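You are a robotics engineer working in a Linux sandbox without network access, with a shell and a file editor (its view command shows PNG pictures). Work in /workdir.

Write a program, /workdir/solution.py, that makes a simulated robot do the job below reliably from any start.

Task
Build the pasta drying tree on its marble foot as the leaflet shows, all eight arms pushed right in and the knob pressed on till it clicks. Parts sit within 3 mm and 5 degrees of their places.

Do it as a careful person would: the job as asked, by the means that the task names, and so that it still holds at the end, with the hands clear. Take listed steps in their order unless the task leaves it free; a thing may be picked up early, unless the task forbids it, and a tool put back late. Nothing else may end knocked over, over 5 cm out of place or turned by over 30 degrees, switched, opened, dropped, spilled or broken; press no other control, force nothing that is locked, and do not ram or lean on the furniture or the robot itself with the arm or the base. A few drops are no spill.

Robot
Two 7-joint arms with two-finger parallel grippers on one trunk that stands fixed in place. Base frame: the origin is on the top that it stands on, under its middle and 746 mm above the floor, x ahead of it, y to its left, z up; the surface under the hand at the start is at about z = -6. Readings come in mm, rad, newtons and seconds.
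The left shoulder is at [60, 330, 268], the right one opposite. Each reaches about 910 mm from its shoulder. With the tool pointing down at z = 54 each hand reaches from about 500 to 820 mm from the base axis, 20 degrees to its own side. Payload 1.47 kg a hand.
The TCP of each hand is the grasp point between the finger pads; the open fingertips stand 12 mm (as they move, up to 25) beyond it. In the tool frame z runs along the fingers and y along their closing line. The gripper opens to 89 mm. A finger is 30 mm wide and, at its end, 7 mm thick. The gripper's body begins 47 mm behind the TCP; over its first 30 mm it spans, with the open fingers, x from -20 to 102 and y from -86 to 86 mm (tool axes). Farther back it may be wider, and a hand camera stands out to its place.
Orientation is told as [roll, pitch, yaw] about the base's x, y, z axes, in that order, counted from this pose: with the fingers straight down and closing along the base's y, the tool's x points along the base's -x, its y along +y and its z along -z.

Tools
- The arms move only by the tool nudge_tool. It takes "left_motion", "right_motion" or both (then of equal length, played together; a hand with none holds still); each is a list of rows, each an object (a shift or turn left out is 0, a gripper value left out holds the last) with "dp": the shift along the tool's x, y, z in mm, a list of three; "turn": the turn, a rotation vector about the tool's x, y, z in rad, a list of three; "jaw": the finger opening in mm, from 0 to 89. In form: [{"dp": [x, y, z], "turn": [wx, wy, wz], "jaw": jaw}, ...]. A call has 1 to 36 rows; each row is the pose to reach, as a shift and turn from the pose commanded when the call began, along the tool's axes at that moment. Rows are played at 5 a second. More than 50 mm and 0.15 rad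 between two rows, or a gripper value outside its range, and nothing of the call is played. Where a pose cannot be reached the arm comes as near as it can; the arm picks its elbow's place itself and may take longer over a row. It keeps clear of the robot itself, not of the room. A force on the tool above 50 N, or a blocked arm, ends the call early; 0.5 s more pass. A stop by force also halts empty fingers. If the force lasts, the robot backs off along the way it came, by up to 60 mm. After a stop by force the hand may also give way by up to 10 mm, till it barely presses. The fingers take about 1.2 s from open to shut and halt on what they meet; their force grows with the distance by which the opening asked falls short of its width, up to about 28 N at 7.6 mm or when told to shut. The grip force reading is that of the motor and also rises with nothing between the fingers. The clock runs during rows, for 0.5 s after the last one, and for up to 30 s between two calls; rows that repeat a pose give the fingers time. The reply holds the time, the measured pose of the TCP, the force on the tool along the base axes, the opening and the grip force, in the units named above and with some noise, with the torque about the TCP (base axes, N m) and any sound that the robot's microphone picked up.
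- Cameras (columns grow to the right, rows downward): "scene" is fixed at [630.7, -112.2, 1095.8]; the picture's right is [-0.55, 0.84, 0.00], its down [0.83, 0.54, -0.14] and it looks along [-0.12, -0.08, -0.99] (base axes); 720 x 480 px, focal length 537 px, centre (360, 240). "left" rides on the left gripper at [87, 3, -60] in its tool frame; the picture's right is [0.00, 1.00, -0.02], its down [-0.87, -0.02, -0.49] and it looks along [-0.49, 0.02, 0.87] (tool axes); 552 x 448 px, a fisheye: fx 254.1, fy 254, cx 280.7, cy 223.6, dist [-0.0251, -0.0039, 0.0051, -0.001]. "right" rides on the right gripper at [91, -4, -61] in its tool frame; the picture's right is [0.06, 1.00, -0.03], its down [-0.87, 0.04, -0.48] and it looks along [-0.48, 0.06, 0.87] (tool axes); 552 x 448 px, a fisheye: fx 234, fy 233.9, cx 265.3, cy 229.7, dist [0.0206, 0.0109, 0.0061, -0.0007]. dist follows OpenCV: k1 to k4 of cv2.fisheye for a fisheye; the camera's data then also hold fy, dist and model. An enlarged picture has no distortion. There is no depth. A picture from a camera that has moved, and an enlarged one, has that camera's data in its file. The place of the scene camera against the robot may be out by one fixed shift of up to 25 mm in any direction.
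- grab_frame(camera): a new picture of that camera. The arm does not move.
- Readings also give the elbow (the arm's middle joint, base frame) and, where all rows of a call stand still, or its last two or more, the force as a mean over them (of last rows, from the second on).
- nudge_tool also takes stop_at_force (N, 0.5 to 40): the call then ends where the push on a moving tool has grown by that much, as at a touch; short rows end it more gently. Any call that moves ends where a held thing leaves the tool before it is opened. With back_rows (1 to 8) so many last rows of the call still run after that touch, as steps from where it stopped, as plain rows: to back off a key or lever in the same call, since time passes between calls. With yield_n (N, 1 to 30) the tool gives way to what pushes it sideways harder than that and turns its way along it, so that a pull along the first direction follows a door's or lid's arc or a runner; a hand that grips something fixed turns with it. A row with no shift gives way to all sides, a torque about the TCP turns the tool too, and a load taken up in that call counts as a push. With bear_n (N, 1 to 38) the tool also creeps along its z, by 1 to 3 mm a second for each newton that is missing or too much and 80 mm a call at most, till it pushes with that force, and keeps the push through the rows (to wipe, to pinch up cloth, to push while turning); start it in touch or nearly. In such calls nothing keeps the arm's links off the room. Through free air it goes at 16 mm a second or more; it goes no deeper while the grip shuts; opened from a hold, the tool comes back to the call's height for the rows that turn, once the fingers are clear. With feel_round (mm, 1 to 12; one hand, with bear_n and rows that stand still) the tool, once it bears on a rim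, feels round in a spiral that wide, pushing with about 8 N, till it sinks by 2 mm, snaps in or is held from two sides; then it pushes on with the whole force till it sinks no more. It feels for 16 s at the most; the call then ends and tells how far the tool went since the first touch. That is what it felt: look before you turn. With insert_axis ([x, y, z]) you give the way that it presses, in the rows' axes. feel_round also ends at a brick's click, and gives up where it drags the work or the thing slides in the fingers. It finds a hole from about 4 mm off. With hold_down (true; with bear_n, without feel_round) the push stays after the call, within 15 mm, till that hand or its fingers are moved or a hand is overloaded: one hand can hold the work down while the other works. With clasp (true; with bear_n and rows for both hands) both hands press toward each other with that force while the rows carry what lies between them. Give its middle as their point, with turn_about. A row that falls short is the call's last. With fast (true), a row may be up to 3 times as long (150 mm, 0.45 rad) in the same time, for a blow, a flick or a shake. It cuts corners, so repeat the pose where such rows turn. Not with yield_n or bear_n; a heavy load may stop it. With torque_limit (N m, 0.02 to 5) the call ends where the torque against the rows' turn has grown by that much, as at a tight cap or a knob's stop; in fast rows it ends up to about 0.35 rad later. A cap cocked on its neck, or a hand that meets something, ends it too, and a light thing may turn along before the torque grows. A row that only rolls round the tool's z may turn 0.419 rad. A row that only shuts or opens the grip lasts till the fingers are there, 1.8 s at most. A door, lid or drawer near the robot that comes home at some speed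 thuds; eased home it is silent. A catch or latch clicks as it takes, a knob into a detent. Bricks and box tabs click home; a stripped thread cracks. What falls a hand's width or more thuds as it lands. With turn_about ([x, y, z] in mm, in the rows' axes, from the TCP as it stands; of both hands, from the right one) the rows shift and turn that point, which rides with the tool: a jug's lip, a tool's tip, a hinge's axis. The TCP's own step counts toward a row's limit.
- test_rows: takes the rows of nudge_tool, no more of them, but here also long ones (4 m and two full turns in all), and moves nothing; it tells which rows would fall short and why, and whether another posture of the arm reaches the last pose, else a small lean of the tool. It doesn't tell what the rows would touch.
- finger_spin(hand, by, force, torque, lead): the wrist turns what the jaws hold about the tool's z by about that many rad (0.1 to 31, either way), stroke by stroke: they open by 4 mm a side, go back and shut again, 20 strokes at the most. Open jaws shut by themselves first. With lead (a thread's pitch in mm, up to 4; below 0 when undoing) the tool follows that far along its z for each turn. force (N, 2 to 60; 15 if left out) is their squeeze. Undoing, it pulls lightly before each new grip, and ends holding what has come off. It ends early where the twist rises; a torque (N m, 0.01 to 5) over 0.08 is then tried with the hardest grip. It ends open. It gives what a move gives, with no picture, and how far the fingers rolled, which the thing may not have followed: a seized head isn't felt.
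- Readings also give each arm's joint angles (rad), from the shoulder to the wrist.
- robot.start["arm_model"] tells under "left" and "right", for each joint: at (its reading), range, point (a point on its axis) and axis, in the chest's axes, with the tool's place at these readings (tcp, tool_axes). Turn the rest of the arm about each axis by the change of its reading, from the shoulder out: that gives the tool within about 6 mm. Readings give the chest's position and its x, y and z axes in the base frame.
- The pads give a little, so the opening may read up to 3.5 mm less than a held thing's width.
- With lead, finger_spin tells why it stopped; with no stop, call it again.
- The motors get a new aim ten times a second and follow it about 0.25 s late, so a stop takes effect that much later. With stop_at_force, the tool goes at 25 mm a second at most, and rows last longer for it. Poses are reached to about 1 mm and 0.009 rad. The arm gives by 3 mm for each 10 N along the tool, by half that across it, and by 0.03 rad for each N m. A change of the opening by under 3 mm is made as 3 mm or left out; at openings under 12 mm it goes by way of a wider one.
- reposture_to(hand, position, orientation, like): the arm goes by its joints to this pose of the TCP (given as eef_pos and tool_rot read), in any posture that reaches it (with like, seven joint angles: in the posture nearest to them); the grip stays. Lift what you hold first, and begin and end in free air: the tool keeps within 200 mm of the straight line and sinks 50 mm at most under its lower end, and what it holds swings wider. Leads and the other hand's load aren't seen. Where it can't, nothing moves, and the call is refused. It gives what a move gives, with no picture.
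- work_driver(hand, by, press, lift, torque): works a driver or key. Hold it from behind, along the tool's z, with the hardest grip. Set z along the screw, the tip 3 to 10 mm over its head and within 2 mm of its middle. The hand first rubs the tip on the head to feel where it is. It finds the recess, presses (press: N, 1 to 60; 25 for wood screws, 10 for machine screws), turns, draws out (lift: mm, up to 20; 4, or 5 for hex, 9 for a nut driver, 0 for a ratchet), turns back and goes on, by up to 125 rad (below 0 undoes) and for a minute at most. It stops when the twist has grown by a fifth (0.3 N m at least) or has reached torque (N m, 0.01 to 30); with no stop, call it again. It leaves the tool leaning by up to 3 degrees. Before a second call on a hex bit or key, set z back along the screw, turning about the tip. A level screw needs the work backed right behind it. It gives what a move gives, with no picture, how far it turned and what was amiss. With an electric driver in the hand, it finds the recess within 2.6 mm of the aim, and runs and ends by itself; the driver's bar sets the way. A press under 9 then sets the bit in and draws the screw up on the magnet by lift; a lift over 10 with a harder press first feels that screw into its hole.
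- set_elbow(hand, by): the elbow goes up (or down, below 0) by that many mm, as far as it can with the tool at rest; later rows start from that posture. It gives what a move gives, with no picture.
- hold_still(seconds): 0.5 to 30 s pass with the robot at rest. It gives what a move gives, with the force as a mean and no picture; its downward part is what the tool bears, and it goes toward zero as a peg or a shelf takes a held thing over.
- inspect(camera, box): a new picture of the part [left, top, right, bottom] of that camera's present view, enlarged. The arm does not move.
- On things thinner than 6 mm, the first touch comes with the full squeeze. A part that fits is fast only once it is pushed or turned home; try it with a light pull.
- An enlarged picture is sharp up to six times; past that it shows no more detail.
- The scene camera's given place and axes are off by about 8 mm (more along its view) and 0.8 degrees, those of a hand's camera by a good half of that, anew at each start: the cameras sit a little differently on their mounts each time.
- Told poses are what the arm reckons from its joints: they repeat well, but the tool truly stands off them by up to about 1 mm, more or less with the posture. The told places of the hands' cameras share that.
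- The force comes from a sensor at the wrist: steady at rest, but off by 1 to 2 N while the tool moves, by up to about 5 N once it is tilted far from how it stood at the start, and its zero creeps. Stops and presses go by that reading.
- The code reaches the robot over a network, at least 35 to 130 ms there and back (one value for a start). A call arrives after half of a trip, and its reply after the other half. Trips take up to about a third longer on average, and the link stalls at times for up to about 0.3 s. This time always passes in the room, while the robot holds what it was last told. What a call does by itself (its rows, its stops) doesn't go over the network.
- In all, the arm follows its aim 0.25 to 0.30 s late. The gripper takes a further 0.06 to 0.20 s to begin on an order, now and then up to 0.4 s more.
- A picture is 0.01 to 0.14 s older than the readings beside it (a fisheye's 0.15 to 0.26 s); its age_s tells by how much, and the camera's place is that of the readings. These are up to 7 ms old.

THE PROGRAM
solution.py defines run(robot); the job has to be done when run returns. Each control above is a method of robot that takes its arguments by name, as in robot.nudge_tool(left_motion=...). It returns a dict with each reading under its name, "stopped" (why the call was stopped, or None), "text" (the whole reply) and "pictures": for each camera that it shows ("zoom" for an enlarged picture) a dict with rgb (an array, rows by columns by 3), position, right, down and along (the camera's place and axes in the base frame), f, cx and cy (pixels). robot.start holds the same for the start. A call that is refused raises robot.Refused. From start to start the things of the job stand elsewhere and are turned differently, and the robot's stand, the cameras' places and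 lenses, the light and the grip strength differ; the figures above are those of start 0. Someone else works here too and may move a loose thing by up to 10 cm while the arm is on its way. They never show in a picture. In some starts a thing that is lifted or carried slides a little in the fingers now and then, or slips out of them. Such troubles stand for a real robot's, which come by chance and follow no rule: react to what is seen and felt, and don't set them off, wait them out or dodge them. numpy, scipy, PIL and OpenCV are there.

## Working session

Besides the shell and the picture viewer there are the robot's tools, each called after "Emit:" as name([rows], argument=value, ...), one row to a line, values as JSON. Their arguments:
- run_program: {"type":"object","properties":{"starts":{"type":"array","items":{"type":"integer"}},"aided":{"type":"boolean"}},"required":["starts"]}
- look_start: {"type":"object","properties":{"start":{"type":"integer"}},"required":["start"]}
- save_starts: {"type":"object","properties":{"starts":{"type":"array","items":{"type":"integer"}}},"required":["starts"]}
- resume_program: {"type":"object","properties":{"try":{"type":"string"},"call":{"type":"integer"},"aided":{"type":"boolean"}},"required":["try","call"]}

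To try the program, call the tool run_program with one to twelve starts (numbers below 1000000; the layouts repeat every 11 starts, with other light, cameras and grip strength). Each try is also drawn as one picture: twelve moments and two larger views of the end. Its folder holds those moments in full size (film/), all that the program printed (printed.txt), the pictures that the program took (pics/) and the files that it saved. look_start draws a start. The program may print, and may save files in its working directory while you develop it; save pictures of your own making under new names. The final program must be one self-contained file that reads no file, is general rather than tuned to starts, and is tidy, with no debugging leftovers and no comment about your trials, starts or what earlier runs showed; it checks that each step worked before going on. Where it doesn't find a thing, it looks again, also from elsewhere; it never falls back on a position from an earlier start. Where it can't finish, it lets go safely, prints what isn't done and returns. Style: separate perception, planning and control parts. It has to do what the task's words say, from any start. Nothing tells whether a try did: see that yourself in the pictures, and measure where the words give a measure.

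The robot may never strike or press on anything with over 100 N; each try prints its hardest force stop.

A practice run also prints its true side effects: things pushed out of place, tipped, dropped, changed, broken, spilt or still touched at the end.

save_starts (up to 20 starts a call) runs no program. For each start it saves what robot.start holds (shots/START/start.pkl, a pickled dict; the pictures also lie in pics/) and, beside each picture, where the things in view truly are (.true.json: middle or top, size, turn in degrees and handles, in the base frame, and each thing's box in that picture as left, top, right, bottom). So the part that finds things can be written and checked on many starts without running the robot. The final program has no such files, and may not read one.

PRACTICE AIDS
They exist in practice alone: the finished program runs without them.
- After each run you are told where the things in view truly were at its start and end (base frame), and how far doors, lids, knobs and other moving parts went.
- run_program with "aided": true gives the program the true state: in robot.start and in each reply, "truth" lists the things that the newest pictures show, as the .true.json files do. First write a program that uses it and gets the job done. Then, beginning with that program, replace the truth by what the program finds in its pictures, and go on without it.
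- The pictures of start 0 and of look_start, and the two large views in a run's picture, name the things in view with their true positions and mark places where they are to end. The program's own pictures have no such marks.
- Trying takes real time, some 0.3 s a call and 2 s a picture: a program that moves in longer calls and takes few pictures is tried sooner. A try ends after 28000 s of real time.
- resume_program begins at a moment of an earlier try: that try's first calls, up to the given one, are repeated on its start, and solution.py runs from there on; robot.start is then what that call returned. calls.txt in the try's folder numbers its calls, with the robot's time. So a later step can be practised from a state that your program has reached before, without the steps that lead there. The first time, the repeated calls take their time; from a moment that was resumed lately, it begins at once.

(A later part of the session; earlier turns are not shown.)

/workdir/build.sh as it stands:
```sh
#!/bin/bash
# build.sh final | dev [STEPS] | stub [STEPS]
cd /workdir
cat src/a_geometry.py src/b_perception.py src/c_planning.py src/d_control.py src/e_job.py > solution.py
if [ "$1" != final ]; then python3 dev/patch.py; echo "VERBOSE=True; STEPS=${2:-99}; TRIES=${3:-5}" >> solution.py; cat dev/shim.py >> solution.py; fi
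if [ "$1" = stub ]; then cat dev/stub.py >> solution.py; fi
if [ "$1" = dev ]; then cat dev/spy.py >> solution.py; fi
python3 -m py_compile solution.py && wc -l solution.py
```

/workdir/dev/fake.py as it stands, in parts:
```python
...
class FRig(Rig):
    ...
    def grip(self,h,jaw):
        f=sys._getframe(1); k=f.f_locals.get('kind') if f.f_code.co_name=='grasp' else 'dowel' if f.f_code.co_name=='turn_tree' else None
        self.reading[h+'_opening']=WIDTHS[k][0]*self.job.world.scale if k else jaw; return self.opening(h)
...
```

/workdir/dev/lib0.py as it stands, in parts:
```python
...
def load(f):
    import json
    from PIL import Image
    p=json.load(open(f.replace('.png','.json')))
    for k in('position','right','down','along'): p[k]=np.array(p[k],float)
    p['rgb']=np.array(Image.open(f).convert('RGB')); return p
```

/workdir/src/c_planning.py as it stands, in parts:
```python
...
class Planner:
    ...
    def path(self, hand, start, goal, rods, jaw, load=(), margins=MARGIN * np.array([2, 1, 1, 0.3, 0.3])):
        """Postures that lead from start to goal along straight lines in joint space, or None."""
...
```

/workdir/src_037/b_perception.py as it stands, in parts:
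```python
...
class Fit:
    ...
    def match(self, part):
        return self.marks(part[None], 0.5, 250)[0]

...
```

```bash
cd /workdir && cat dev/logs.py; ls runs/041_start34/pics | sed -n 1,400p | awk '{printf "%s ", $0}' | cut -c1-1500; echo; sed -n 1,60p src/c_planning.py; grep -n "RAIL\|REST_" src/a_geometry.py src/b_perception.py
```

```text
import pickle,glob,os,json,sys,numpy as np
from PIL import Image
def picmap(run):
    ns=[int(l.split()[0]) for l in open(run+'/calls.txt') if 'inspect' in l or 'grab_frame' in l]
    fs=sorted([f for f in glob.glob(run+'/pics/*.png') if not os.path.basename(f).startswith('000')],key=lambda f:int(os.path.basename(f).split('_')[0]))
    return dict(zip(ns,fs))
def picture(f):
    p=json.load(open(f[:-4]+'.json')); p['rgb']=np.array(Image.open(f).convert('RGB')); p['file']=f; return p
def entries(run):
    m=picmap(run)
    for e in pickle.load(open(run+'/log.pkl','rb')):
        vs=[e['view']] if 'view' in e else sum(e['views'].values(),[]) if isinstance(e['views'],dict) else e['views']
        for v in vs: v['file']=m.get(v['n'])
        e['run']=run
        yield e
if __name__=='__main__':
    sys.path.insert(0,'/workdir'); from sheet import sheet
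    fs=[]
    for a in sys.argv[3:]:
        if a.isdigit(): fs.append(m[int(a)])
        else: m=picmap('/workdir/runs/'+a)
    sheet(fs,'/workdir/pics/s.png',int(sys.argv[1]),int(sys.argv[2]))
000_left.json 000_left.png 000_right.json 000_right.png 000_scene.json 000_scene.png 014_right.json 014_right.png 015_zoom.json 015_zoom.png 016_zoom.json 016_zoom.png 017_zoom.json 017_zoom.png 025_left.json 025_left.png 026_zoom.json 026_zoom.png 030_zoom.json 030_zoom.png 033_zoom.json 033_zoom.png 038_zoom.json 038_zoom.png 043_zoom.json 043_zoom.png 048_zoom.json 048_zoom.png 057_zoom.json 057_zoom.png 060_zoom.json 060_zoom.png 064_zoom.json 064_zoom.png 069_zoom.json 069_zoom.png 073_zoom.json 073_zoom.png 077_right.json 077_right.png 078_zoom.json 078_zoom.png 079_zoom.json 079_zoom.png 080_zoom.json 080_zoom.png 081_zoom.json 081_zoom.png 082_zoom.json 082_zoom.png 083_zoom.json 083_zoom.png 084_zoom.json 084_zoom.png 086_zoom.json 086_zoom.png 087_zoom.json 087_zoom.png 088_zoom.json 088_zoom.png 089_zoom.json 089_zoom.png 096_left.json 096_left.png 097_zoom.json 097_zoom.png 098_zoom.json 098_zoom.png 1025_zoom.json 1025_zoom.png 1031_zoom.json 1031_zoom.png 1037_zoom.json 1037_zoom.png 1039_zoom.json 1039_zoom.png 1041_zoom.json 1041_zoom.png 1048_zoom.json 1048_zoom.png 1050_zoom.json 1050_zoom.png 1052_zoom.json 1052_zoom.png 1057_zoom.json 1057_zoom.png 1059_zoom.json 1059_zoom.png 1068_zoom.json 1068_zoom.png 1073_zoom.json 1073_zoom.png 1074_zoom.json 1074_zoom.png 1076_zoom.json 1076_zoom.png 107_zoom.json 107_zoom.png 109_zoom.json 109_zoom.png 1120_zoom.json 1120_zoom.png 1131_zoom.json 1131_zoom.png 1143_zoom.json 1143_zoom.png 1156_zoom.json 1156_zoom.pn


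# ======================================================================================
# Planning
# ======================================================================================

# Balls that cover the right arm as it points straight up: link, x and y from its base axis, z, radius.
# The left arm is its mirror image.
ARM_BALLS = np.array([
    (0, 0, 0, 30, 80), (0, 0, 0, 100, 72), (1, 0, 0, 160, 61), (1, 0, -14, 215, 61),
    (1, 0, -26, 268, 65), (2, 0, 70, 268, 62), (2, 0, 80, 335, 44), (2, 0, 50, 385, 46),
    (2, 0, 10, 425, 48), (2, 0, 0, 470, 48), (3, 15, 0, 515, 48), (3, 52, 0, 561, 50),
    (4, 52, -72, 561, 48), (4, 20, -68, 610, 42), (4, -10, -38, 660, 44), (4, -25, -5, 705, 44),
    (5, -25, 0, 750, 44), (5, -25, 30, 795, 42), (5, -25, 68, 845, 32), (5, -25, 58, 903, 44),
    (6, -25, 0, 903, 48), (6, -65, 0, 908, 42), (6, -101, 0, 908, 44), (6, -101, 0, 950, 42),
    (7, -101, 0, 995, 42)], float)
COLUMN_BALLS, UPPER_ARM_BALLS, WRIST_BALL = 5, 10, 19
# The robot's camera mast, as rods: one end, the other end, radius.
MAST = np.array([(-4, 0, 112, -46, 0, 256, 12), (-46, 0, 256, -89, 0, 447, 16), (-89, 0, 447, -90, 0, 700, 24),
                 (-80, 0, 740, -80, 0, 800, 70), (0, 0, 0, 0, 0, 55, 44), (-100, 12, 106, 63, 12, 106, 5),
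                 (-100, -12, 106, 63, -12, 106, 5)], float)
CLUTTER = 28.0              # height of the things that lie about on the table
HEADROOM = 290.0            # above this, things that stand beside the work are out of the way
MARGIN, AMPLE = 10.0, 40.0  # least clearance, and one beyond which more is of no use
EASY = 118.0                # a mark that is good enough where both hands work side by side
ALIKE = 0.35                # postures that differ by less need no planned way between them
SWINGS = (0.0, 0.6, -0.6, 1.2, -1.2)
# For each joint: the middle and half the width of its comfortable range, and the cost of a radian beyond.
COMFORT = np.array([(0, 0.4, 0, 0, 0, 0, 0), (1.4, 1.2, 0, 0, 0, 0, 0), (12, 15, 6, 0, 0, 0, 1)])
OTHER = {"left": "right", "right": "left"}
OPENING = {"post": 55.0, "head": 50.0, "dowel": 18.0, "knob": 50.0}     # of the jaws, to take a part
LEAST_BITE = 2.2            # of the fingertips beyond a dowel's axis
ROLL_STEP, MOST_ROLL = 6 * DEG, 33 * DEG        # of a hand round the axis of a dowel in its hole
ROLL_CREEP = 0.15           # share of a grip's roll by which the shutting fingers roll the dowel against it
TURN_LAG = 5 * DEG          # by which the tree lags behind the hand that turns it
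LOW_LEANS = (-50 * DEG, 22 * DEG)       # how far a hand can lean with its fingertips at the table
PEEPING = 56.0              # opening of the jaws, to see a part between them
# Grips on a dowel: how far out from its middle, lean (below 0: the camera is on the side of its tip)
# and roll in degrees, cost.
DOWEL_GRIPS = [(18, 20, 0, 0), (30, 20, 0, 4), (18, 27, 0, 5), (6, 27, 0, 8), (45, 5, 0, 5)]
UNUSUAL_DOWEL_GRIPS = [(along, lean, roll, cost + 0.9 * abs(roll)) for roll in (0, 10, -10, 18, -18, 26, -26)
                       for along, lean, cost in ((14, 20, 3), (30, 13, 7), (31, 7, 9), (55, 0, 10), (68, 10, 8),
                                                 (30, -35, 20), (68, -16, 16))]
UNUSUAL_SPINS = {"head": (25, -25, 45, -45), "knob": (25, -25, 55, -55, 90)}     # of a grip on a part that has tipped


class ArmModel:
    """Kinematics and shape of one arm. Postures come in rows of seven joint angles."""

    def __init__(self, start, hand, camera):
        model = start["arm_model"][hand]
        chest = np.eye(4)
        chest[:3, :3], chest[:3, 3] = np.array(start["chest axes"]).T, start["chest position"]
        self.at = np.array(model["at"], float)
        self.low, self.high = np.array(model["range"], float).T
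        self.points = apply(chest, model["point"])
        self.axes = unit(np.array(model["axis"], float)) @ chest[:3, :3].T
        self.twists = np.zeros((7, 4, 4))
        for twist, point, direction in zip(self.twists, self.points, self.axes):
            twist[:3, :3] = np.cross(np.eye(3), direction)
            twist[:3, 3] = np.cross(point, direction)
src/a_geometry.py:34:REST_HEIGHT, RAIL_SPAN = 17.0, 110.0                        # of a dowel's axis on a rest; between its rails
src/b_perception.py:309:    "dowel": Look(REST_HEIGHT, (1.4, 0.3, -1), row(70, 0), [row(72, -13), row(72, 13), row(98, 0)[::8]], 0.22),
src/b_perception.py:361:        height = {"foot": FOOT_HEIGHT, "post": POST_WIDTH / 2, "dowel": REST_HEIGHT - 3}.get(kind, 0)
```

```bash
cd /workdir && awk '/arm_1/,/arm_2/' runs/041_start34/printed.txt | grep -a "unhook nud\|^lift\|^Setback\| take nud\|  rest" | cut -c1-130 | sed 's/ M \[.*\] o/ o/; s/   \. //; s/ nud//' | sed -n 151,190p; echo; awk '/arm_1/,/arm_2/' runs/041_start43/printed.txt | grep -a "unhook nud\|^lift\|^Setback\|grasp nud" | cut -c1-110 | sed 's/ M \[.*\] o/ o/; s/   \. //; s/ nud//' | awk '{print}' | head -100; python3 - <<'E'
import json
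for s in (34,43):
    for t in json.load(open(f'/workdir/shots/{s}/pics/000_scene.true.json')) if __import__('os').path.exists(f'/workdir/shots/{s}/pics/000_scene.true.json') else []:
        print(t)
E
```

```text
443 unhook r 1119.0 [131.5  85.3  39.5] F [-0.9 -9.  26.1] o 0.0  
444 unhook r 1120.2 [131.5  85.4  39.5] F [-0.7 -6.4 26.4] o 0.0  
445 unhook r 1121.4 [131.5  85.4  39.5] F [-0.3 -3.1 24.3] o 0.0  
446 unhook l 1124.4 [257.6  47.8  37.7] F [-0.5  2.4 -3.4] o 10.8  
447 unhook l 1126.8 [258.6  49.4  40.4] F [-0.9  2.8 -4.3] o 10.8  
448 unhook l 1128.3 [258.7  49.4  41.6] F [-1.2  2.8 -4.8] o 10.8  
449 unhook l 1129.7 [258.5  49.6  43.9] F [-1.3  2.7 -5. ] o 10.8  
450 unhook l 1131.1 [258.2  49.7  46. ] F [-1.3  2.6 -4.8] o 10.3  
451 unhook l 1132.5 [256.4  49.7  46.9] F [-5.1  1.2 -4.1] o 10.8  
452 unhook l 1133.9 [256.4  49.7  49.2] F [-5.   1.4 -4.3] o 10.8  
453 unhook l 1135.4 [256.5  49.5  51.2] F [-5.2  1.4 -4.3] o 10.8  
454 unhook l 1136.8 [256.5  49.3  53.1] F [-5.4  1.3 -4.1] o 10.8  
455 unhook l 1138.2 [256.2  49.2  55.2] F [-5.2  1.3 -4.2] o 10.8  
456 unhook r 1142.3 [111.7  94.9 194.5] F [-0.4 -0.3  0.3] o 0.0  
457 take l 1144.3 [260.2  49.3  53.1] F [ 0.3 -0.3 -0.4] o 10.8  
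lift [238.6  21.2   9.9] [([181.0, 57.0, 0.0], 150.0, 0)] [([189.0, 55.0, 0.0], 147.0, 0)]
  rest True 0.57 0.22
459 take l 1146.4 [273.   65.6 109.4] F [ 0.3 -0.2 -0.2] o 10.8  

142 grasp l 223.3 [ 515.2 -192.5   29.6] F [-0.2 -0.2  0.2] o 18.1  
143 grasp l 225.2 [ 515.2 -192.5   29.7] F [-0.3 -0.3  0.3] o 10.4  
144 unhook r 228.3 [ 430.1 -356.3  370. ] F [-0.   0.4  0.2] o 0.0  
147 unhook r 232.7 [ 628.2 -259.3  184.3] F [-0.5  0.6  0.4] o 0.0  
148 unhook r 236.0 [ 587.4 -227.2   65. ] F [-0.4  1.   0.3] o 0.0  
149 unhook r 239.7 [ 588.6 -227.5   42.5] F [-0.8  0.5  1.7] o 0.0  ["stopped i
150 unhook r 241.6 [ 588.7 -228.4   42.1] F [-3.8 -1.6 12.2] o 0.0  
151 unhook r 243.4 [ 589.  -228.4   41.8] F [-7.3 -2.2 21.9] o 0.0  
152 unhook r 244.9 [ 589.1 -228.4   41.6] F [-5.1 -0.6 24.4] o 0.0  
153 unhook r 246.2 [ 589.  -228.5   41.6] F [-3.8 -0.3 25.5] o 0.0  
154 unhook l 249.0 [ 519.1 -191.    37. ] F [ 2.5  0.4 -5.2] o 10.4  
155 unhook l 251.5 [ 515.8 -190.4   33.5] F [  7.5  -4.1 -14.4] o 10.4  
156 unhook l 252.9 [ 515.8 -189.9   34.4] F [  6.   -2.8 -14.3] o 10.4  
157 unhook l 254.4 [ 515.9 -189.5   35.9] F [  6.5  -3.1 -14.9] o 10.4  
158 unhook l 255.9 [ 515.8 -189.3   37.1] F [  7.2  -2.5 -15.4] o 10.4  
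159 unhook l 257.3 [ 516.1 -189.2   40. ] F [  5.9  -1.8 -14.5] o 10.4  
160 unhook l 258.8 [ 516.2 -189.3   41.8] F [  6.1  -2.  -14.7] o 10.4  
161 unhook l 260.3 [ 516.4 -189.4   44.1] F [  6.3  -2.1 -15. ] o 10.4  
162 unhook l 261.7 [ 516.6 -189.4   46.3] F [  6.4  -2.1 -14.9] o 10.4  
163 unhook l 263.2 [ 516.6 -189.5   47.8] F [  6.5  -2.1 -15. ] o 10.4  
164 unhook r 267.3 [ 627.2 -258.7  183.9] F [-0.3  0.9  0.5] o 0.0  
lift [ 545.2 -183.4   12.6] [([569.0, -246.0, 3.0], 115.0, 0)] [([568.0, -246.0, 19.0], 115.0, 12)]
Setback: the rest came up with the dowel.
183 grasp l 298.5 [ 516.2 -192.6   28.9] F [-0.3 -0.2  0.1] o 17.7  
184 grasp l 300.4 [ 516.1 -192.4   28.7] F [-0.2 -0.2  0. ] o 10.4  
186 unhook r 303.8 [ 593.6 -317.2  180.6] F [-0.4  1.6  0.3] o 0.0  
187 unhook r 307.1 [ 610.2 -261.8   66.1] F [-0.1  1.3  0.6] o 0.0  
188 unhook r 310.8 [ 611.7 -262.6   43.3] F [-0.7  1.1  1.5] o 0.0  ["stopped 
189 unhook r 312.7 [ 611.5 -262.5   43. ] F [-4.5  0.8 11.8] o 0.0  
190 unhook r 314.5 [ 611.7 -262.8   42.7] F [-7.   0.6 21.9] o 0.0  
191 unhook r 316.0 [ 611.9 -262.7   42.7] F [-6.9  0.7 25. ] o 0.0  
192 unhook r 317.3 [ 611.7 -262.4   42.7] F [-4.2  1.5 25.3] o 0.0  
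193 unhook l 320.1 [ 520.  -191.2   36.2] F [ 3.  -0.8 -7.5] o 10.4  
194 unhook l 322.6 [ 516.5 -191.5   35. ] F [  5.3  -3.8 -12.4] o 10.4  
195 unhook l 324.1 [ 516.9 -191.3   36.6] F [  5.5  -4.  -12.8] o 10.4  
196 unhook l 325.5 [ 516.8 -191.    38.1] F [  5.9  -4.3 -13.1] o 10.4  
197 unhook l 327.0 [ 516.9 -191.    39.4] F [  6.1  -4.4 -13.6] o 10.4  
198 unhook l 328.5 [ 516.9 -190.5   41.3] F [  6.7  -5.  -14.2] o 10.4  
199 unhook l 329.9 [ 517.  -190.8   42.9] F [  6.2  -4.  -14.5] o 10.4  
200 unhook l 331.4 [ 517.1 -190.8   44.7] F [  6.3  -4.2 -14.9] o 10.4  
201 unhook l 332.9 [ 517.1 -190.7   46.6] F [  7.8  -5.  -15.6] o 10.4  
202 unhook l 334.3 [ 517.5 -190.2   48.3] F [  6.5  -4.2 -15.7] o 10.4  
203 unhook r 338.4 [ 592.2 -316.1  179.5] F [-0.2  1.4  0.8] o 0.0  
lift [ 546.4 -183.7   11.8] [([570.0, -247.0, 3.0], 115.0, 0)] [([569.0, -245.0, 19.0], 115.0, 5)]
Setback: the rest came up with the dowel.
220 grasp l 368.3 [ 516.1 -192.8   29.4] F [-0.4 -0.3 -0.1] o 18.1  
221 grasp l 370.2 [ 516.1 -192.8   29.4] F [-0.3 -0.4  0. ] o 10.4  
223 unhook r 373.6 [ 566.9 -328.8  180.5] F [-0.2  1.7  0.2] o 0.0  
224 unhook r 376.9 [ 584.  -273.9   66.1] F [-0.3  1.3  0.3] o 0.0  
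225 unhook r 380.6 [ 585.2 -273.9   43.3] F [-0.8  1.3  1.7] o 0.0  ["stopped
226 unhook r 382.4 [ 585. -274.   43.] F [-3.1  0.8 12.4] o 0.0  
227 unhook r 384.3 [ 585.1 -274.2   42.7] F [-8.8  0.6 24.5] o 0.0  
228 unhook r 385.6 [ 585.1 -274.1   42.8] F [-4.9  1.4 23.3] o 0.0  
229 unhook r 386.9 [ 585.1 -274.2   42.8] F [-4.2  1.7 26. ] o 0.0  
230 unhook l 389.7 [ 518.9 -191.6   33.5] F [  4.2  -5.  -11.3] o 10.4  
231 unhook l 392.2 [ 516.4 -191.5   34.1] F [  4.5  -3.7 -11.8] o 10.4  
232 unhook l 393.6 [ 516.2 -191.7   35.8] F [  4.5  -4.  -12.3] o 10.4  
233 unhook l 395.1 [ 516.5 -191.7   37.5] F [  4.7  -4.3 -12.8] o 10.4  
234 unhook l 396.6 [ 516.4 -191.7   39.4] F [  6.2  -5.1 -13.6] o 10.4  
235 unhook l 398.1 [ 516.4 -191.5   41.4] F [  6.2  -5.4 -14.2] o 10.4  
236 unhook l 399.5 [ 516.4 -191.6   42.9] F [  6.7  -5.8 -14.7] o 10.4  
237 unhook l 401.0 [ 516.6 -191.1   44.8] F [  7.   -6.3 -15.2] o 10.4  
238 unhook l 402.4 [ 516.6 -191.1   46.1] F [  7.1  -6.3 -15.7] o 10.8  
239 unhook l 403.9 [ 516.5 -191.    48. ] F [  7.5  -6.8 -16.3] o 10.8  
240 unhook r 408.0 [ 566.2 -329.2  179.6] F [-0.2  1.4  0.4] o 0.0  
lift [ 546.5 -183.3   11.9] [([570.0, -246.0, 3.0], 115.0, 0)] [([569.0, -246.0, 18.0], 115.0, 5)]
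Setback: the rest came up with the dowel.
257 grasp l 437.0 [ 516.4 -192.8   29.6] F [-0.3 -0.4 -0.1] o 17.7  
258 grasp l 438.6 [ 516.6 -193.2   30.9] F [-0.2 -0.4 -0.1] o 10.4  
260 unhook r 442.0 [ 509.  -316.4  184.2] F [-0.1  0.7  0.5] o 0.0  
261 unhook r 445.2 [ 540.8 -275.7   65.4] F [-0.1  0.8  0.5] o 0.0  
262 unhook r 449.0 [ 541.9 -276.9   42. ] F [-0.2  1.2  0.6] o 0.0  ["stopped
263 unhook r 450.9 [ 543.  -277.9   41.7] F [-3.6 -1.1 12. ] o 0.0  
264 unhook r 452.7 [ 543.1 -277.9   41.4] F [-7.3 -0.8 22.2] o 0.0  
265 unhook r 454.2 [ 543.1 -277.8   41.3] F [-5.2 -0.2 24.4] o 0.0  
266 unhook r 455.5 [ 543.1 -277.9   41.3] F [-4.4  1.1 25.6] o 0.0  
267 unhook l 458.3 [ 518.8 -192.1   34.8] F [  4.2  -4.7 -10.7] o 10.4  
268 unhook l 460.8 [ 516.5 -192.2   36.6] F [  4.6  -3.9 -11.7] o 10.4  
269 unhook l 462.4 [ 516.6 -192.    37.3] F [  5.   -4.2 -12.3] o 10.4  
270 unhook l 463.9 [ 517.  -191.7   39.4] F [  5.3  -4.6 -12.8] o 10.8  
271 unhook l 465.3 [ 517.1 -191.8   40.9] F [  5.8  -5.1 -13.6] o 10.8  
272 unhook l 466.8 [ 517.1 -191.9   43.3] F [  7.   -5.8 -14. ] o 10.8  
273 unhook l 468.3 [ 517.1 -192.    44.7] F [  6.8  -5.8 -14.4] o 10.8  
274 unhook l 469.7 [ 517.2 -191.9   46. ] F [  7.5  -6.4 -15.1] o 10.8  
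275 unhook l 471.2 [ 517.3 -191.6   47.6] F [  7.8  -6.8 -15.7] o 10.8  
276 unhook l 472.7 [ 517.4 -191.3   49.3] F [  8.   -7.2 -16.1] o 10.8  
277 unhook r 476.7 [ 508.5 -316.4  183.9] F [-0.2  1.2  0.5] o 0.0  
lift [ 546.5 -183.7   13.3] [([570.0, -247.0, 3.0], 115.0, 0)] [([570.0, -245.0, 18.0], 115.0, 5)]
Setback: the rest came up with the dowel.
294 grasp l 505.6 [ 517.7 -193.9   30. ] F [-0.3 -0.4  0. ] o 17.7  
295 grasp l 507.2 [ 517.7 -193.9   30. ] F [-0.3 -0.4  0.1] o 10.4  
298 unhook r 512.6 [ 509.6 -339.6  175.4] F [-0.1  0.8  1.1] o 0.0  
299 unhook r 515.9 [ 568.3 -313.5   66.8] F [-0.   0.8  0.8] o 0.0  
300 unhook r 519.7 [ 568.3 -313.5   44.4] F [-0.4  0.7  1.8] o 0.0  ["stopped 
301 unhook r 521.5 [ 568.3 -313.3   44.1] F [-3.   1.1 12.2] o 0.0  
302 unhook r 523.4 [ 568.8 -313.3   44. ] F [-8.6  1.5 24.1] o 0.0  
303 unhook r 524.9 [ 568.9 -313.2   43.9] F [-5.8  0.7 24.4] o 0.0  
304 unhook r 526.1 [ 568.9 -313.1   43.9] F [-3.4  0.7 24.5] o 0.0  
305 unhook l 529.0 [ 521.3 -193.7   39.8] F [ 1.6 -3.2 -3.5] o 10.4  
306 unhook l 531.5 [ 518.5 -194.6   41.8] F [ 3.7 -3.8 -4.3] o 10.4  
time_s
things
time_s
things
```

```bash
cd /workdir && export OMP_NUM_THREADS=1; grep -n "inspect" runs/041_start34/calls.txt | awk -F: '$1>155 && $1<215' | cut -c1-60; grep -n "inspect" runs/041_start43/calls.txt | awk -F: '$1>130 && $1<170' | cut -c1-60
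```

```text
161:161 233.0 s inspect
163:163 234.7 s inspect
165:165 266.4 s inspect
169:169 277.8 s inspect
182:182 331.5 s inspect
184:184 333.2 s inspect
186:186 346.2 s inspect
211:211 393.4 s inspect
131:131 201.0 s inspect
137:137 215.9 s inspect
139:139 217.5 s inspect
141:141 220.7 s inspect
166:166 269.5 s inspect
```

```bash
cd /workdir && export OMP_NUM_THREADS=1; python3 dev/logs.py 2 720 041_start34 161 163 041_start43 137 139
```

```text
(no output)
```

View /workdir/pics/s.png

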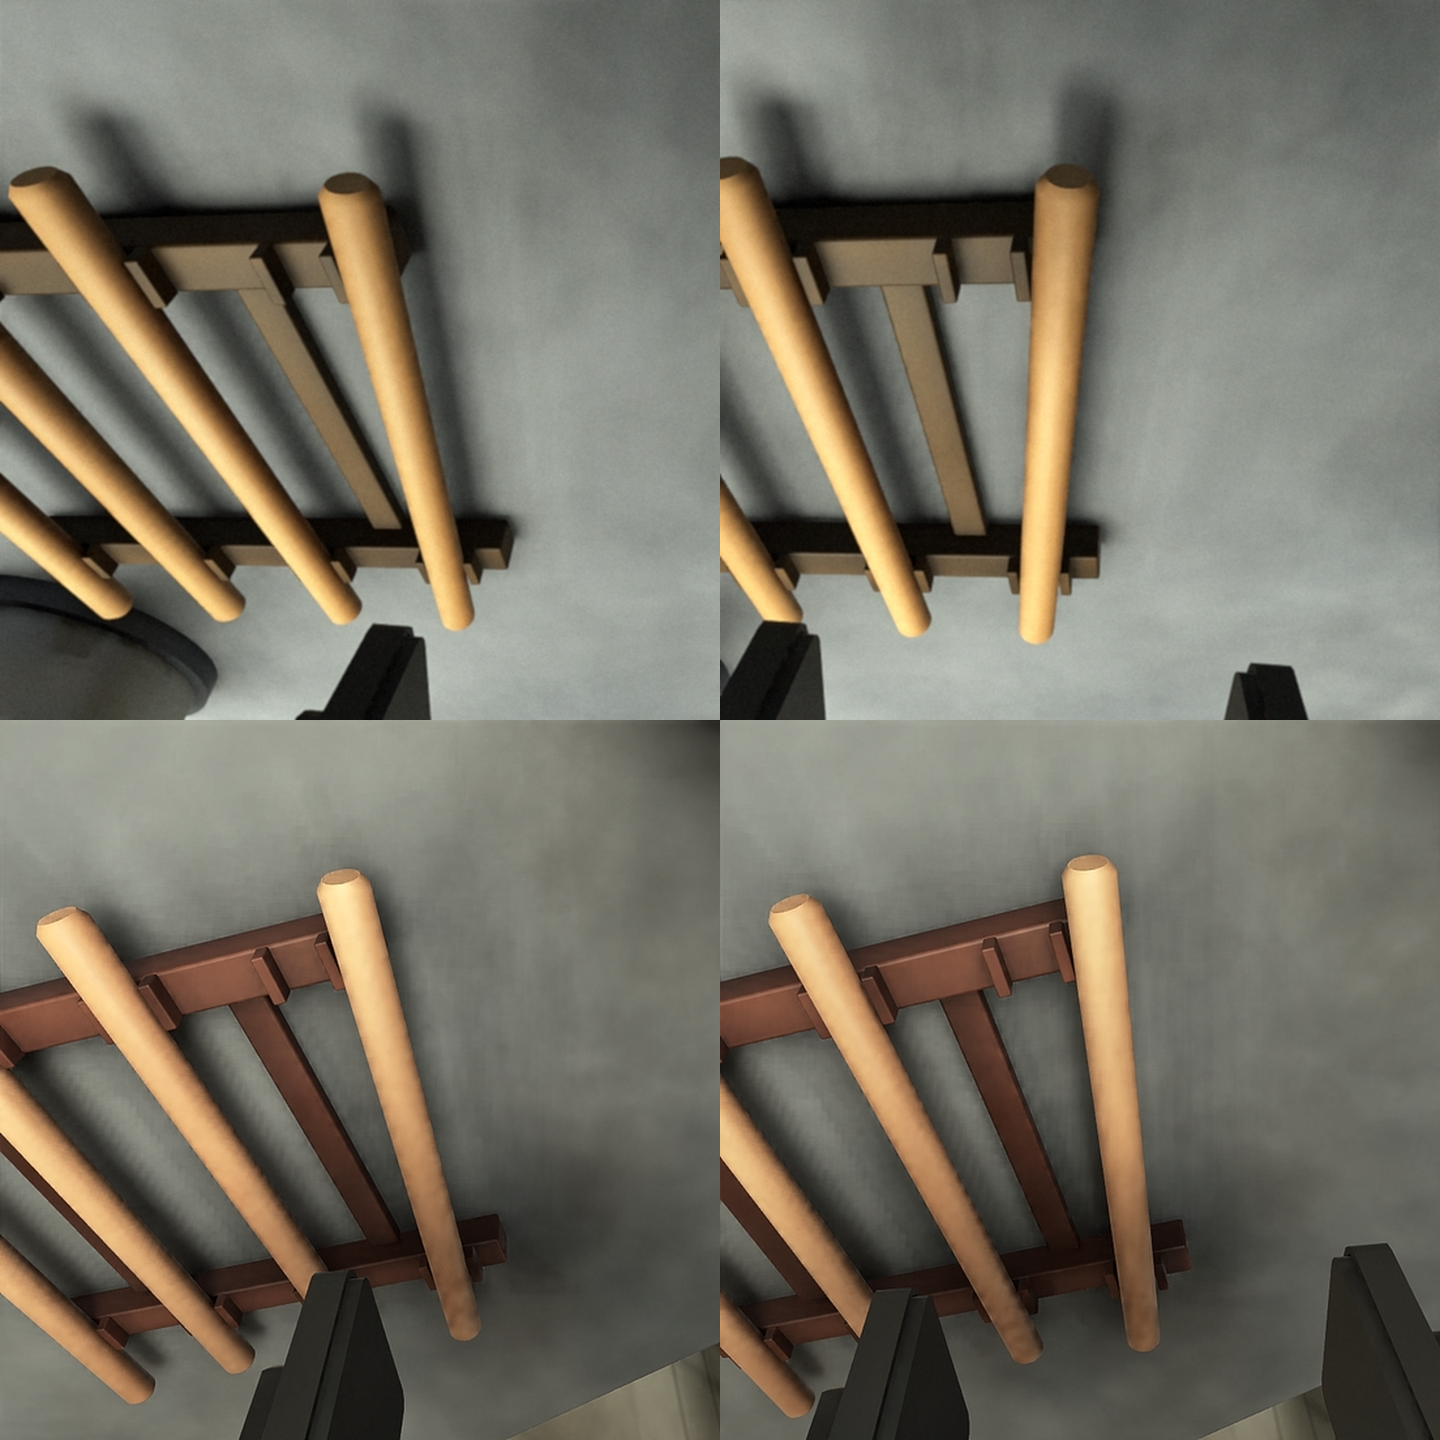

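```bash
cd /workdir && cat > /tmp/u.py <<'E'
import re,glob,numpy as np,sys
num=lambda s:np.array([float(x) for x in re.findall(r'-?\d+\.?\d*(?:e-?\d+)?',s)])
for run in sorted(glob.glob(sys.argv[1])):
    try: L=open(run+'/printed.txt',errors='ignore').read().split('\n')
    except Exception: continue
    rows=[]; grip=None
    for l in L:
        m=re.match(r'   \. (\d+) (unhook|grasp) nud (\w) (\S+) \[(.*?)\] F \[(.*?)\] M \[(.*?)\]',l)
        if m:
            r=(m[3],num(m[5]),num(m[6]),num(m[7]))
            if m[2]=='grasp': grip=r; rows=[]
            else: rows.append(r)
        m=re.match(r'lift \[(.*?)\] \[\(\[(.*?)\], (\S+), (\d+)\).*?\] \[\(\[(.*?)\], (\S+), (\d+)\)',l)
        if m and rows:
            d,c,yaw,c2=num(m[1]),num(m[2]),np.radians(float(m[3])),num(m[5])
            lat=np.array([np.cos(yaw),np.sin(yaw),0]); lat*=np.sign((d-c)@lat); al=np.cross([0,0,1],lat)
            H=[r for r in rows if r[0]!=grip[0]]; G=[r for r in rows if r[0]==grip[0]]
            h=min(H,key=lambda r:r[1][2]); f=lambda p:'(%3.0f,%3.0f)'%((p-c)@al,(p-c)@lat)
            print(run[5:],'grip',f(grip[1]),'pin',f(h[1]),'%4.1f'%h[2][2],'F',[int(-r[2][2]) for r in G[:2]+G[2:][-1:]],'M',[round(float((r[3]-grip[3])@lat),2) for r in G[:2]+G[2:][-1:]],'dz',[round(float(r[1][2]-grip[1][2])) for r in G[:2]+G[2:][-1:]],'OK' if c2[2]-c[2]<3 else 'no')
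E
python3 /tmp/u.py 'runs/0*'; ls dev; cat dev/mkresume.py; cat dev/x4.py; cat dev/shim.py
```

```text
036_start34 grip (-29, 64) pin ( 36, 15)  2.3 F [2, 7] M [-0.2, -0.16] dz [2, 10] no
036_start34 grip (-30, 63) pin ( 37,-22)  1.6 F [2, 5] M [-0.16, 0.02] dz [2, 11] no
036_start34 grip (-38, 62) pin ( 35,-54)  1.8 F [-1, 0] M [-0.09, -0.01] dz [2, 13] OK
036_start43 grip ( 15, 61) pin (-41, 28)  0.9 F [1, 6] M [-0.08, 0.1] dz [8, 11] no
036_start43 grip ( 29, 63) pin (-39, 26)  1.2 F [0, 6] M [-0.12, 0.32] dz [10, 11] no
036_start43 grip ( 28, 63) pin (-37, 26)  0.8 F [0, 6] M [-0.2, 0.31] dz [10, 11] no
036_start43 grip ( 28, 63) pin (-36, 26)  0.7 F [1, 6] M [-0.1, 0.26] dz [10, 10] no
036_start43 grip ( 16, 61) pin (-58, 27)  1.0 F [0, 5] M [-0.12, 0.35] dz [8, 10] no
036_start43 grip ( 17, 60) pin (-55, 26)  1.4 F [0, 0] M [0.07, 0.03] dz [9, 13] OK
037_start34 grip (-38, 62) pin ( 37, 15) 15.8 F [0, 6, 0] M [-0.01, 0.26, 0.12] dz [1, 9, 22] OK
037_start43 grip ( 15, 61) pin (-40, 29)  7.3 F [3, 9, 14] M [-0.21, 0.31, 0.45] dz [8, 7, 19] no
037_start43 grip ( 28, 63) pin (-38, 27)  6.9 F [3, 9, 14] M [-0.2, 0.33, 0.45] dz [10, 8, 20] no
037_start43 grip ( 29, 63) pin (-35, 26)  7.5 F [3, 8, 14] M [-0.16, 0.28, 0.45] dz [9, 8, 20] no
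037_start43 grip ( 25, 72) pin (-51, 39)  3.0 F [0, 5, 6] M [-0.05, 0.4, 0.38] dz [10, 11, 25] OK
041_start34 grip (-29, 63) pin ( 36, 14) 25.6 F [11, 13, 18] M [-0.29, 0.11, -0.07] dz [0, 9, 22] no
041_start34 grip (-29, 65) pin ( 37,-23) 25.8 F [9, 13, 18] M [-0.29, -0.01, -0.11] dz [0, 9, 22] no
041_start34 grip ( 32, 73) pin ( -2, 11) 28.4 F [17, 18, 21] M [0.05, 0.29, 0.27] dz [4, 6, 9] no
041_start34 grip (-30, 63) pin ( 40,-54) 26.5 F [3, 4, 6] M [-0.16, 0.17, 0.03] dz [2, 12, 27] no
041_start34 grip ( 32, 72) pin (-30,-17) 27.2 F [10, 12, 15] M [-0.01, 0.42, 0.39] dz [6, 8, 22] no
041_start34 grip ( 24, 70) pin ( -3,-17) 25.7 F [11, 12, 16] M [0.07, 0.37, 0.33] dz [6, 9, 23] no
041_start34 grip ( 33, 72) pin ( -0,-57) 26.1 F [3, 4, 4] M [-0.2, 0.27, 0.23] dz [9, 12, 26] OK
041_start34 grip ( 26, 11) pin (-16, 73) 19.6 F [-2, 0] M [0.09, 0.04] dz [4, 13] OK
041_start43 grip ( 26, 71) pin (-26,  7) 24.4 F [5, 14, 15] M [-0.32, 0.4, 0.29] dz [7, 4, 18] no
041_start43 grip ( 26, 72) pin (-31,-32) 21.9 F [7, 12, 15] M [-0.38, 0.23, 0.14] dz [8, 6, 20] no
041_start43 grip ( 26, 71) pin ( -2,-32) 24.5 F [11, 11, 16] M [-0.25, 0.41, 0.04] dz [4, 5, 19] no
041_start43 grip ( 26, 71) pin ( 37,-17) 24.4 F [10, 11, 16] M [-0.32, 0.34, -0.1] dz [4, 6, 18] no
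041_start43 grip ( 26, 71) pin ( 30,-59) 24.4 F [3, 4, 6] M [-0.26, 0.39, -0.02] dz [10, 12, 27] OK
e1.py
e2.py
e3.py
e4.py
e5.py
e6.py
e7.py
ed.py
eh.py
end.py
events.py
fake.py
fake_tip.py
fstat.py
inject.py
kin0.py
lib0.py
logs.py
loose.py
m1.py
m2.py
m3.py
m4.py
mkresume.py
ov.py
ov2.py
p1.py
p2.py
p3.py
p4.py
p5.py
p6.py
p7.py
p8.py
p9.py
patch.py
pl.py
shim.py
show.py
spy.py
stub.py
study.py
study2.py
study3.py
study4.py
study5.py
track.py
x1.py
x2.py
x3.py
x4.py
x5.py
"""python3 dev/mkresume.py RUN STEP EXPFILE : dev build + state of that step + experiment(job)"""
import sys,pickle,os,base64
run,step,exp=sys.argv[1],int(sys.argv[2]),sys.argv[3]
os.system('./build.sh dev 99 '+(sys.argv[4] if len(sys.argv)>4 else '4'))
e=[e for e in pickle.load(open(f'runs/{run}/log.pkl','rb')) if e['f']=='state' and e['step']==step][0]
import glob
st=pickle.load(open(sorted(glob.glob('shots/*/start.pkl'))[0],'rb'))
n=run.split('start')[1]
if os.path.exists(f'shots/{n}/start.pkl'): st=pickle.load(open(f'shots/{n}/start.pkl','rb'))
else: print('no shot of this start: lenses wrong')
lens={h:{k:v for k,v in st['pictures'][h].items() if k!='rgb'} for h in('left','right')}
import numpy as np, json
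def plain(x):
    if isinstance(x,np.ndarray): return {'__a':x.tolist()}
    if isinstance(x,set): return {'__s':[int(i) for i in x]}
    if isinstance(x,dict): return {k:plain(v) for k,v in x.items()}
    if isinstance(x,(list,tuple)): return [plain(v) for v in x]
    if isinstance(x,np.generic): return x.item()
    return x
blob=json.dumps(plain(dict(e,lens=lens,shape=list(st['pictures']['left']['rgb'].shape),start={k:st[k] for k in('arm_model','chest axes','chest position')})))
print('state at call',e['call'])
open('solution.py','a').write('''
import json as _js
_S=_js.loads(%r,object_hook=lambda d:np.array(d['__a']) if '__a' in d else set(d['__s']) if '__s' in d else d)
'''%blob+open(exp).read()+'''
def run(robot):
    R=type('R',(),dict(__getattr__=lambda s,k:getattr(robot,k)))()
    R.start=dict(_S['start'],**{k:v for k,v in robot.start.items() if k!='pictures'},pictures={h:dict(l,rgb=np.zeros(_S['shape'])) for h,l in _S['lens'].items()})
    job=D.job=Job(R); vars(job.world).update(_S['world']); job.sight.mounts.update(_S['mounts']); job.rig.offset=_S['offset']; job.rig.aim={h:job.rig.pose(h) for h in OTHER}
    try: experiment(job)
    except Exception: print(_tb.format_exc()[-1500:])
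    try: D.log.append(dict(f='end',views=[],truth=sum([robot.grab_frame(camera=c).get('truth') or [] for c in('scene','left','right')],[]),world=wmeta(job.world)))
    except Exception: pass
    _pk.dump(D.log,open('log.pkl','wb')); print(' '*2000)
''')
def experiment(job):
    for name,step in job.steps()[_S['step']:_S['step']+4]+[('leave',job.leave)]:
        print('##',name.replace(' ','_'),'call',D.n,'t',job.rig.reading['time'])
        if not job.attempt(step,TRIES): print('GAVE UP'); break

# ---------------- dev shim
import pickle as _pk, time as _tm, traceback as _tb, sys as _sys
np.set_printoptions(precision=1,suppress=True,linewidth=220)
D=type('D',(),dict(n=0,truth=[],log=[],t0=_tm.time(),job=None))
_call=Rig.call
def call(self,control,**a):
    try: r=_call(self,control,**a)
    except Setback:
        print('   . REFUSED',control,{k:np.round(v,2).tolist() for k,v in a.items() if k in('position','orientation','like')},self.posture(a['hand']).tolist() if 'hand' in a else ''); raise
    D.n+=1
    if r.get('pictures'):
        for k,p in r['pictures'].items(): p['n']=D.n; p['name']=k; p['truth']=r.get('truth')
        if r.get('truth'): D.truth=r['truth']
    elif VERBOSE:
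        f=_sys._getframe(1)
        while f.f_code.co_name in('move','reach','travel','go','grip','move_both','begin'): f=f.f_back
        for h in [h for h in OTHER if h+'_motion' in a or a.get('hand')==h]:
            ex=[x[:150] for x in r['text'].split('\n') if not x.startswith(('left_','right_','chest','time','head pan')) and 'joints allow' not in x]
            print('   .',D.n,f.f_code.co_name,control[:3],h[0],r['time'],np.array(r[h+'_eef_pos']),'F',self.force(h),'M',r[h+'_moment'],'o',r[h+'_opening'],('dq %.2f'%np.abs(self.posture(h)-a['like']).max()) if 'like' in a else '',ex or '')
    return r
Rig.call=call
NAMES={'foot':'marble foot','socket':'marble foot','post':'square post','head':'round head','dowel':'dowel arm','knob':'green knob'}
def true_pose(kind,t,w,guess=None):
    c=np.array(t['centre'],float); y=t['yaw']*DEG; s=w.scale
    def near(y,per): return y if guess is None else bearing(axis(guess,0))+wrap(y-bearing(axis(guess,0)),per)
    if kind in('foot','socket'): return pose([c[0],c[1],(c[2]+13*s+t['foot_top_z'][1])/2],UP*near(y,np.pi/2))
    if kind=='head': return pose(c-UP*38.5*s,UP*near(y,np.pi/4))
    if kind=='knob': return pose(c-UP*14.5*s,UP*near(0,1e-6))
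    if kind=='post' and (t['tilt']<30 or t['tilt']>150): return pose(c,UP*near(y,np.pi/2))
    d=heading(y+(np.pi/2 if kind=='post' else 0))
    if guess is not None and d@axis(guess)<0: d=-d
    return pose_along(c,d)
def vmeta(v): return dict(n=v.picture['n'],name=v.picture['name'],camera=v.camera,hands=list(v.hands),truth=v.picture['truth'])
def wmeta(w): return _pk.loads(_pk.dumps(vars(w)))
def state(job): return _pk.loads(_pk.dumps(dict(world=vars(job.world),mounts=job.sight.mounts,offset=job.rig.offset,aim=job.rig.aim,call=D.n)))
def run(robot):
    job=D.job=Job(robot)
    try:
        for k,(name,step) in enumerate(job.steps()[:STEPS]):
            print('##',name.replace(' ','_'),'call',D.n,'t',job.rig.reading['time'],'real',int(_tm.time()-D.t0))
            D.log.append(dict(f='state',step=k,views=[],**state(job)))
            if not job.attempt(step,TRIES): print('GAVE UP'); break
        else:
            if STEPS>20: job.attempt(job.leave)
    except Exception: print(_tb.format_exc()[-1500:])
    try: D.log.append(dict(f='end',views=[],truth=sum([robot.grab_frame(camera=c).get('truth') or [] for c in('scene','left','right')],[]),world=wmeta(job.world)))
    except Exception: pass
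    _pk.dump(D.log,open('log.pkl','wb'))
    print(' '*2000+'\n'+'## end call',D.n,'t',job.rig.reading['time'],'real',int(_tm.time()-D.t0),'cpu',int(_tm.process_time()),'filled',len(job.world.filled))
```

```bash
cd /workdir && cat src/d_control.py && cat dev/spy.py | head -70 && cat dev/patch.py
```

```text
# ======================================================================================
# Control
# ======================================================================================

FINGERS_DOWN = np.diag([-1.0, 1.0, -1.0])
HOP = np.array([0.8, 0.8, 0.8, 0.8, 1.2, 1.2, 2.2])     # most that each joint moves in one call


class Rig:
    """The robot's controls. Keeps the last readings and the pose that each hand was last told."""

    def __init__(self, robot):
        self.robot, self.reading = robot, robot.start
        self.offset = {hand: np.zeros(3) for hand in OTHER}     # from where a hand reads to where it is
        self.aim = {hand: self.pose(hand) for hand in OTHER}

    def call(self, control, **arguments):
        try:
            reply = getattr(self.robot, control)(**arguments)
        except self.robot.Refused as refusal:
            raise Setback(f"{control} was refused: {refusal}") from refusal
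        if "left_eef_pos" in reply:
            self.reading = reply
        return reply

    def pose(self, hand):
        out = pose(self.reading[f"{hand}_eef_pos"] + self.offset[hand])
        out[:3, :3] = Rotation.from_euler("xyz", self.reading[f"{hand}_tool_rot"]).as_matrix() @ FINGERS_DOWN
        return out

    def posture(self, hand):
        return np.array(self.reading[f"{hand}_joint angles"], float)

    def postures(self):
        return {hand: self.posture(hand) for hand in OTHER}

    def opening(self, hand):
        return self.reading[f"{hand}_opening"]

    def force(self, hand):
        return np.array(self.reading.get(f"{hand}_mean force", self.reading[f"{hand}_wrist_force"]), float)

    def moment(self, hand):
        return np.array(self.reading[f"{hand}_moment"], float)

    def heard(self, *sounds):
        return any(sound in self.reading["text"].partition("heard")[2] for sound in sounds)

    def row(self, hand, goal):
        change = inverse(self.aim[hand]) @ goal
        return {"dp": origin(change).tolist(), "turn": turn_of(change).tolist()}

    def move(self, hand, *goals, step=25.0, jaw=None, guard=None, free=True):
        """Takes a hand through the goals in straight lines, by step mm a row, and lets it settle.
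        With guard it stops at that force. Tells whether it got there."""
        rows, last = [], self.aim[hand]
        for goal in goals:
            change = inverse(last) @ goal
            shift, turn = origin(change), turn_of(change)
            count = int(max(np.linalg.norm(shift) / step, np.linalg.norm(turn) / min(0.13, step / 60))) + 1
            count = min(count, 34 // len(goals))
            rows += [self.row(hand, last @ pose(shift * k / count, turn * k / count)) for k in range(1, count + 1)]
            last = goal
        rows += [rows[-1]] * 2
        if jaw is not None:
            rows = [dict(row, jaw=float(jaw)) for row in rows]
        guarded = {"stop_at_force": guard} if guard else {}
        stopped = self.call("nudge_tool", **{f"{hand}_motion": rows}, **guarded)["stopped"]
        self.aim[hand] = last
        short = np.linalg.norm(origin(self.pose(hand)) - origin(last))
        if stopped or (free and short > 1.2):
            self.aim[hand] = self.pose(hand)
        return not stopped and not (free and short > 4)

    def reach(self, hand, *goals, **manner):
        """A move that has to get there."""
        if not self.move(hand, *goals, **manner):
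            raise Setback(f"the {hand} hand was held up ({self.reading['stopped']})")

    def move_both(self, shifts, count=3):
        rows = {f"{hand}_motion": [self.row(hand, shifted(self.aim[hand], shift * min(1, k / count)))
                                   for k in range(1, count + 3)] for hand, shift in shifts.items()}
        stopped = self.call("nudge_tool", **rows)["stopped"]
        for hand, shift in shifts.items():
            self.aim[hand] = self.pose(hand) if stopped else shifted(self.aim[hand], shift)
        return not stopped

    def twist(self, hand, about, angle, torque):
        """Turns a hand slowly round the upright line through a point till it meets this torque."""
        rows = [self.row(hand, turned(self.aim[hand], about, angle * k / 36)) for k in range(1, 37)]
        self.call("nudge_tool", **{f"{hand}_motion": rows}, torque_limit=torque)
        self.aim[hand] = self.pose(hand)

    def grip(self, hand, jaw):
        self.call("nudge_tool", **{f"{hand}_motion": [{"jaw": float(jaw)}] * 3})
        return self.opening(hand)

    def travel(self, hand, arm, postures, share=1.0):
        """Takes an arm through the postures along straight lines in joint space. Where the robot won't
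        go by its joints, the hops get shorter and are at last made by the tool."""
        for goal in postures:
            start = self.posture(hand)
            hops = int(np.abs((goal - start) / (share * HOP)).max()) + 1
            for posture in np.linspace(start, goal, hops + 1)[1:]:
                tool = arm.tool(posture[None])[0]
                angles = Rotation.from_matrix(tool[:3, :3] @ FINGERS_DOWN).as_euler("xyz")
                try:
                    stopped = self.call("reposture_to", hand=hand, position=origin(tool).tolist(),
                                        orientation=angles.tolist(), like=posture.tolist())["stopped"]
                except Setback:
                    if share == 1:
                        self.travel(hand, arm, [posture], 0.25)
                    else:
                        self.reach(hand, shifted(tool, self.offset[hand]))
                    continue
                self.aim[hand] = self.pose(hand) if stopped else shifted(tool, self.offset[hand])
                if stopped:
                    raise Setback(f"the {hand} arm was stopped ({stopped})")

    def picture(self, hand, box=None):
        if box is None:
            return self.call("grab_frame", camera=hand)["pictures"][hand]
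        return self.call("inspect", camera=hand, box=box)["pictures"]["zoom"]


# ---------------- spy
_Fit=Fit.__init__
def _fit(self,shape,guess,views,spread):
    _Fit(self,shape,guess,views,spread)
    f=_sys._getframe(1)
    while f.f_code.co_name in('fit','fit_loose','see','<listcomp>','fit_load'): f=f.f_back
    who=f.f_code.co_name; w=D.job.world; k=shape.kind; err=''
    held=who in('check_hold','sight_dowel'); tool=D.job.rig.pose(D.job.load.hand) if held else f.f_locals['tool'] if who=='misalignment' else np.eye(4)
    P=tool@self.part
    ts=[t for t in views[-1].picture.get('truth') or [] if t['name']==NAMES[k]]
    if ts:
        mid=w.on_axis(P,{'foot':-13,'head':38.5,'knob':14.5}.get(k,0))
        t=min(ts,key=lambda t:np.linalg.norm(mid-t['centre'])); T=true_pose(k,t,w,P)
        up=k in('foot','head') or k=='post' and abs(P[2,2])>.8
        err='err %s yaw %.1f tilt %.1f/%s'%(mid-t['centre'],wrap(bearing(axis(P,0 if up else 2))-bearing(axis(T,0 if up else 2)))/DEG,np.degrees(np.arccos(np.clip(P[2,2],-1,1))),t['tilt'])
    c=inverse(guess)@self.part
    print('  fit',who,k,'n',[v.picture['n'] for v in views],'mark %.2f'%self.mark,'at',origin(P),'moved',origin(self.part)-origin(guess),turn_of(c)/DEG,err)
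    D.log.append(dict(f='fit',who=who,kind=k,guess=guess.copy(),part=self.part.copy(),mark=self.mark,spread=spread,views=[vmeta(v) for v in views],world=wmeta(w),tool=tool))
Fit.__init__=_fit
def _wrap(name,show):
    fn=getattr(Sight,name)
    def g(self,*a):
        self.debug=None; w=wmeta(self.world); m=dict(self.mounts); r=fn(self,*a); show(self,r,w,m,*a); return r
    g.__code__=g.__code__.replace(co_name=name); setattr(Sight,name,g)
_wrap('fit_loose',lambda S,r,w,m,k,*a: r is not None and print('  fit   found',k,origin(r),'tilt %.0f'%(tilt_of(r)/DEG)))
def _rs(S,r,w,m,d,a,b):
    f=lambda v:[(t['centre'],t['yaw'],t['tilt']) for t in v.picture['truth'] or [] if 'rest' in t['name'] and np.linalg.norm(t['centre']-origin(d))<120]
    if not r or D.job.tactics.is_jammed(d): print('lift',origin(d),f(a),f(b))
    print('  rest',r,'%.2f %.2f'%S.debug); D.log.append(dict(f='rest',part=d.copy(),views=[vmeta(a),vmeta(b)],world=w))
_wrap('rest_stayed',_rs)
_wrap('spot',lambda S,r,w,m,k,v,n: D.log.append(dict(f='spot',kind=k,views=[vmeta(v)],world=w,found=r)))
def _cal(S,r,w0,m,looks):
    D.log.append(dict(f='calibrate',views=[vmeta(v) for h,v in looks],who=[h for h,v in looks],world=w0,mounts=m))
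    w=S.world; sol,fits=S.debug
    ts=[t for h,v in looks for t in v.picture['truth'] or [] if t['name']=='marble foot']
    print('calib',len(fits),'of',len(looks),'foot',origin(w.foot),'table %.1f D %.1f'%(w.table,170*w.scale),[(t['centre'],t['foot_top_z'],t['size'][0]) for t in ts[:1]],'rms',np.sqrt((sol.fun[18:].reshape(-1,6)**2).mean(0)))
    print('  fit  mounts',(sol.x[5:].reshape(2,3,3)*[[4],[.4],[.6]]).ravel().round(1))
_wrap('calibrate',_cal)
# adds debugging lines to a dev build
s=open('/workdir/solution.py').read()
def before(anchor,line):
    global s
    if s.count(anchor)!=1: print('patch: anchor',s.count(anchor),anchor); return
    i=s.index(anchor); j=s.rfind('\n',0,i)+1; pad=s[j:i]; pad=pad[:len(pad)-len(pad.lstrip())]
    s=s[:j]+pad+line+'\n'+s[j:]
before("if force > 13 or went > 14","print('    feed', np.round([force, went], 1), push - force * out)")
before("if tight[-1] != tight[0]","print('    roll', np.round([roll / DEG, start, depth()], 1), tight[-1])")
before("if np.abs(rolls - tightest).min()","print('    roll tightest', np.degrees([now, tightest, rolls.min(), rolls.max()]))")
before("if short < -6 and force < 3","print('    press', np.round([force, short], 1), sideways, (rig.force(holder) - holder_idle)[2].round(1))")
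before("return stops","print('    stops', np.degrees(stops))")
before("if force > (20 if self.knob_clicked","print('    knob', np.round([force, rig.pose(hand)[2, 3] - top[2, 3]], 1), self.knob_clicked)")
before("return {hole for hole, skew in skews","print('    skews', {hole: round(float(skew / DEG), 1) for hole, skew in skews.items()})")
before("return np.std(tints[0]) < 0.03","self.debug = np.corrcoef(tints)[0, 1], np.std(tints[0])")
before("agree = [fit[0] for fit","self.debug = solved, fits")
open('/workdir/solution.py','w').write(s)
```

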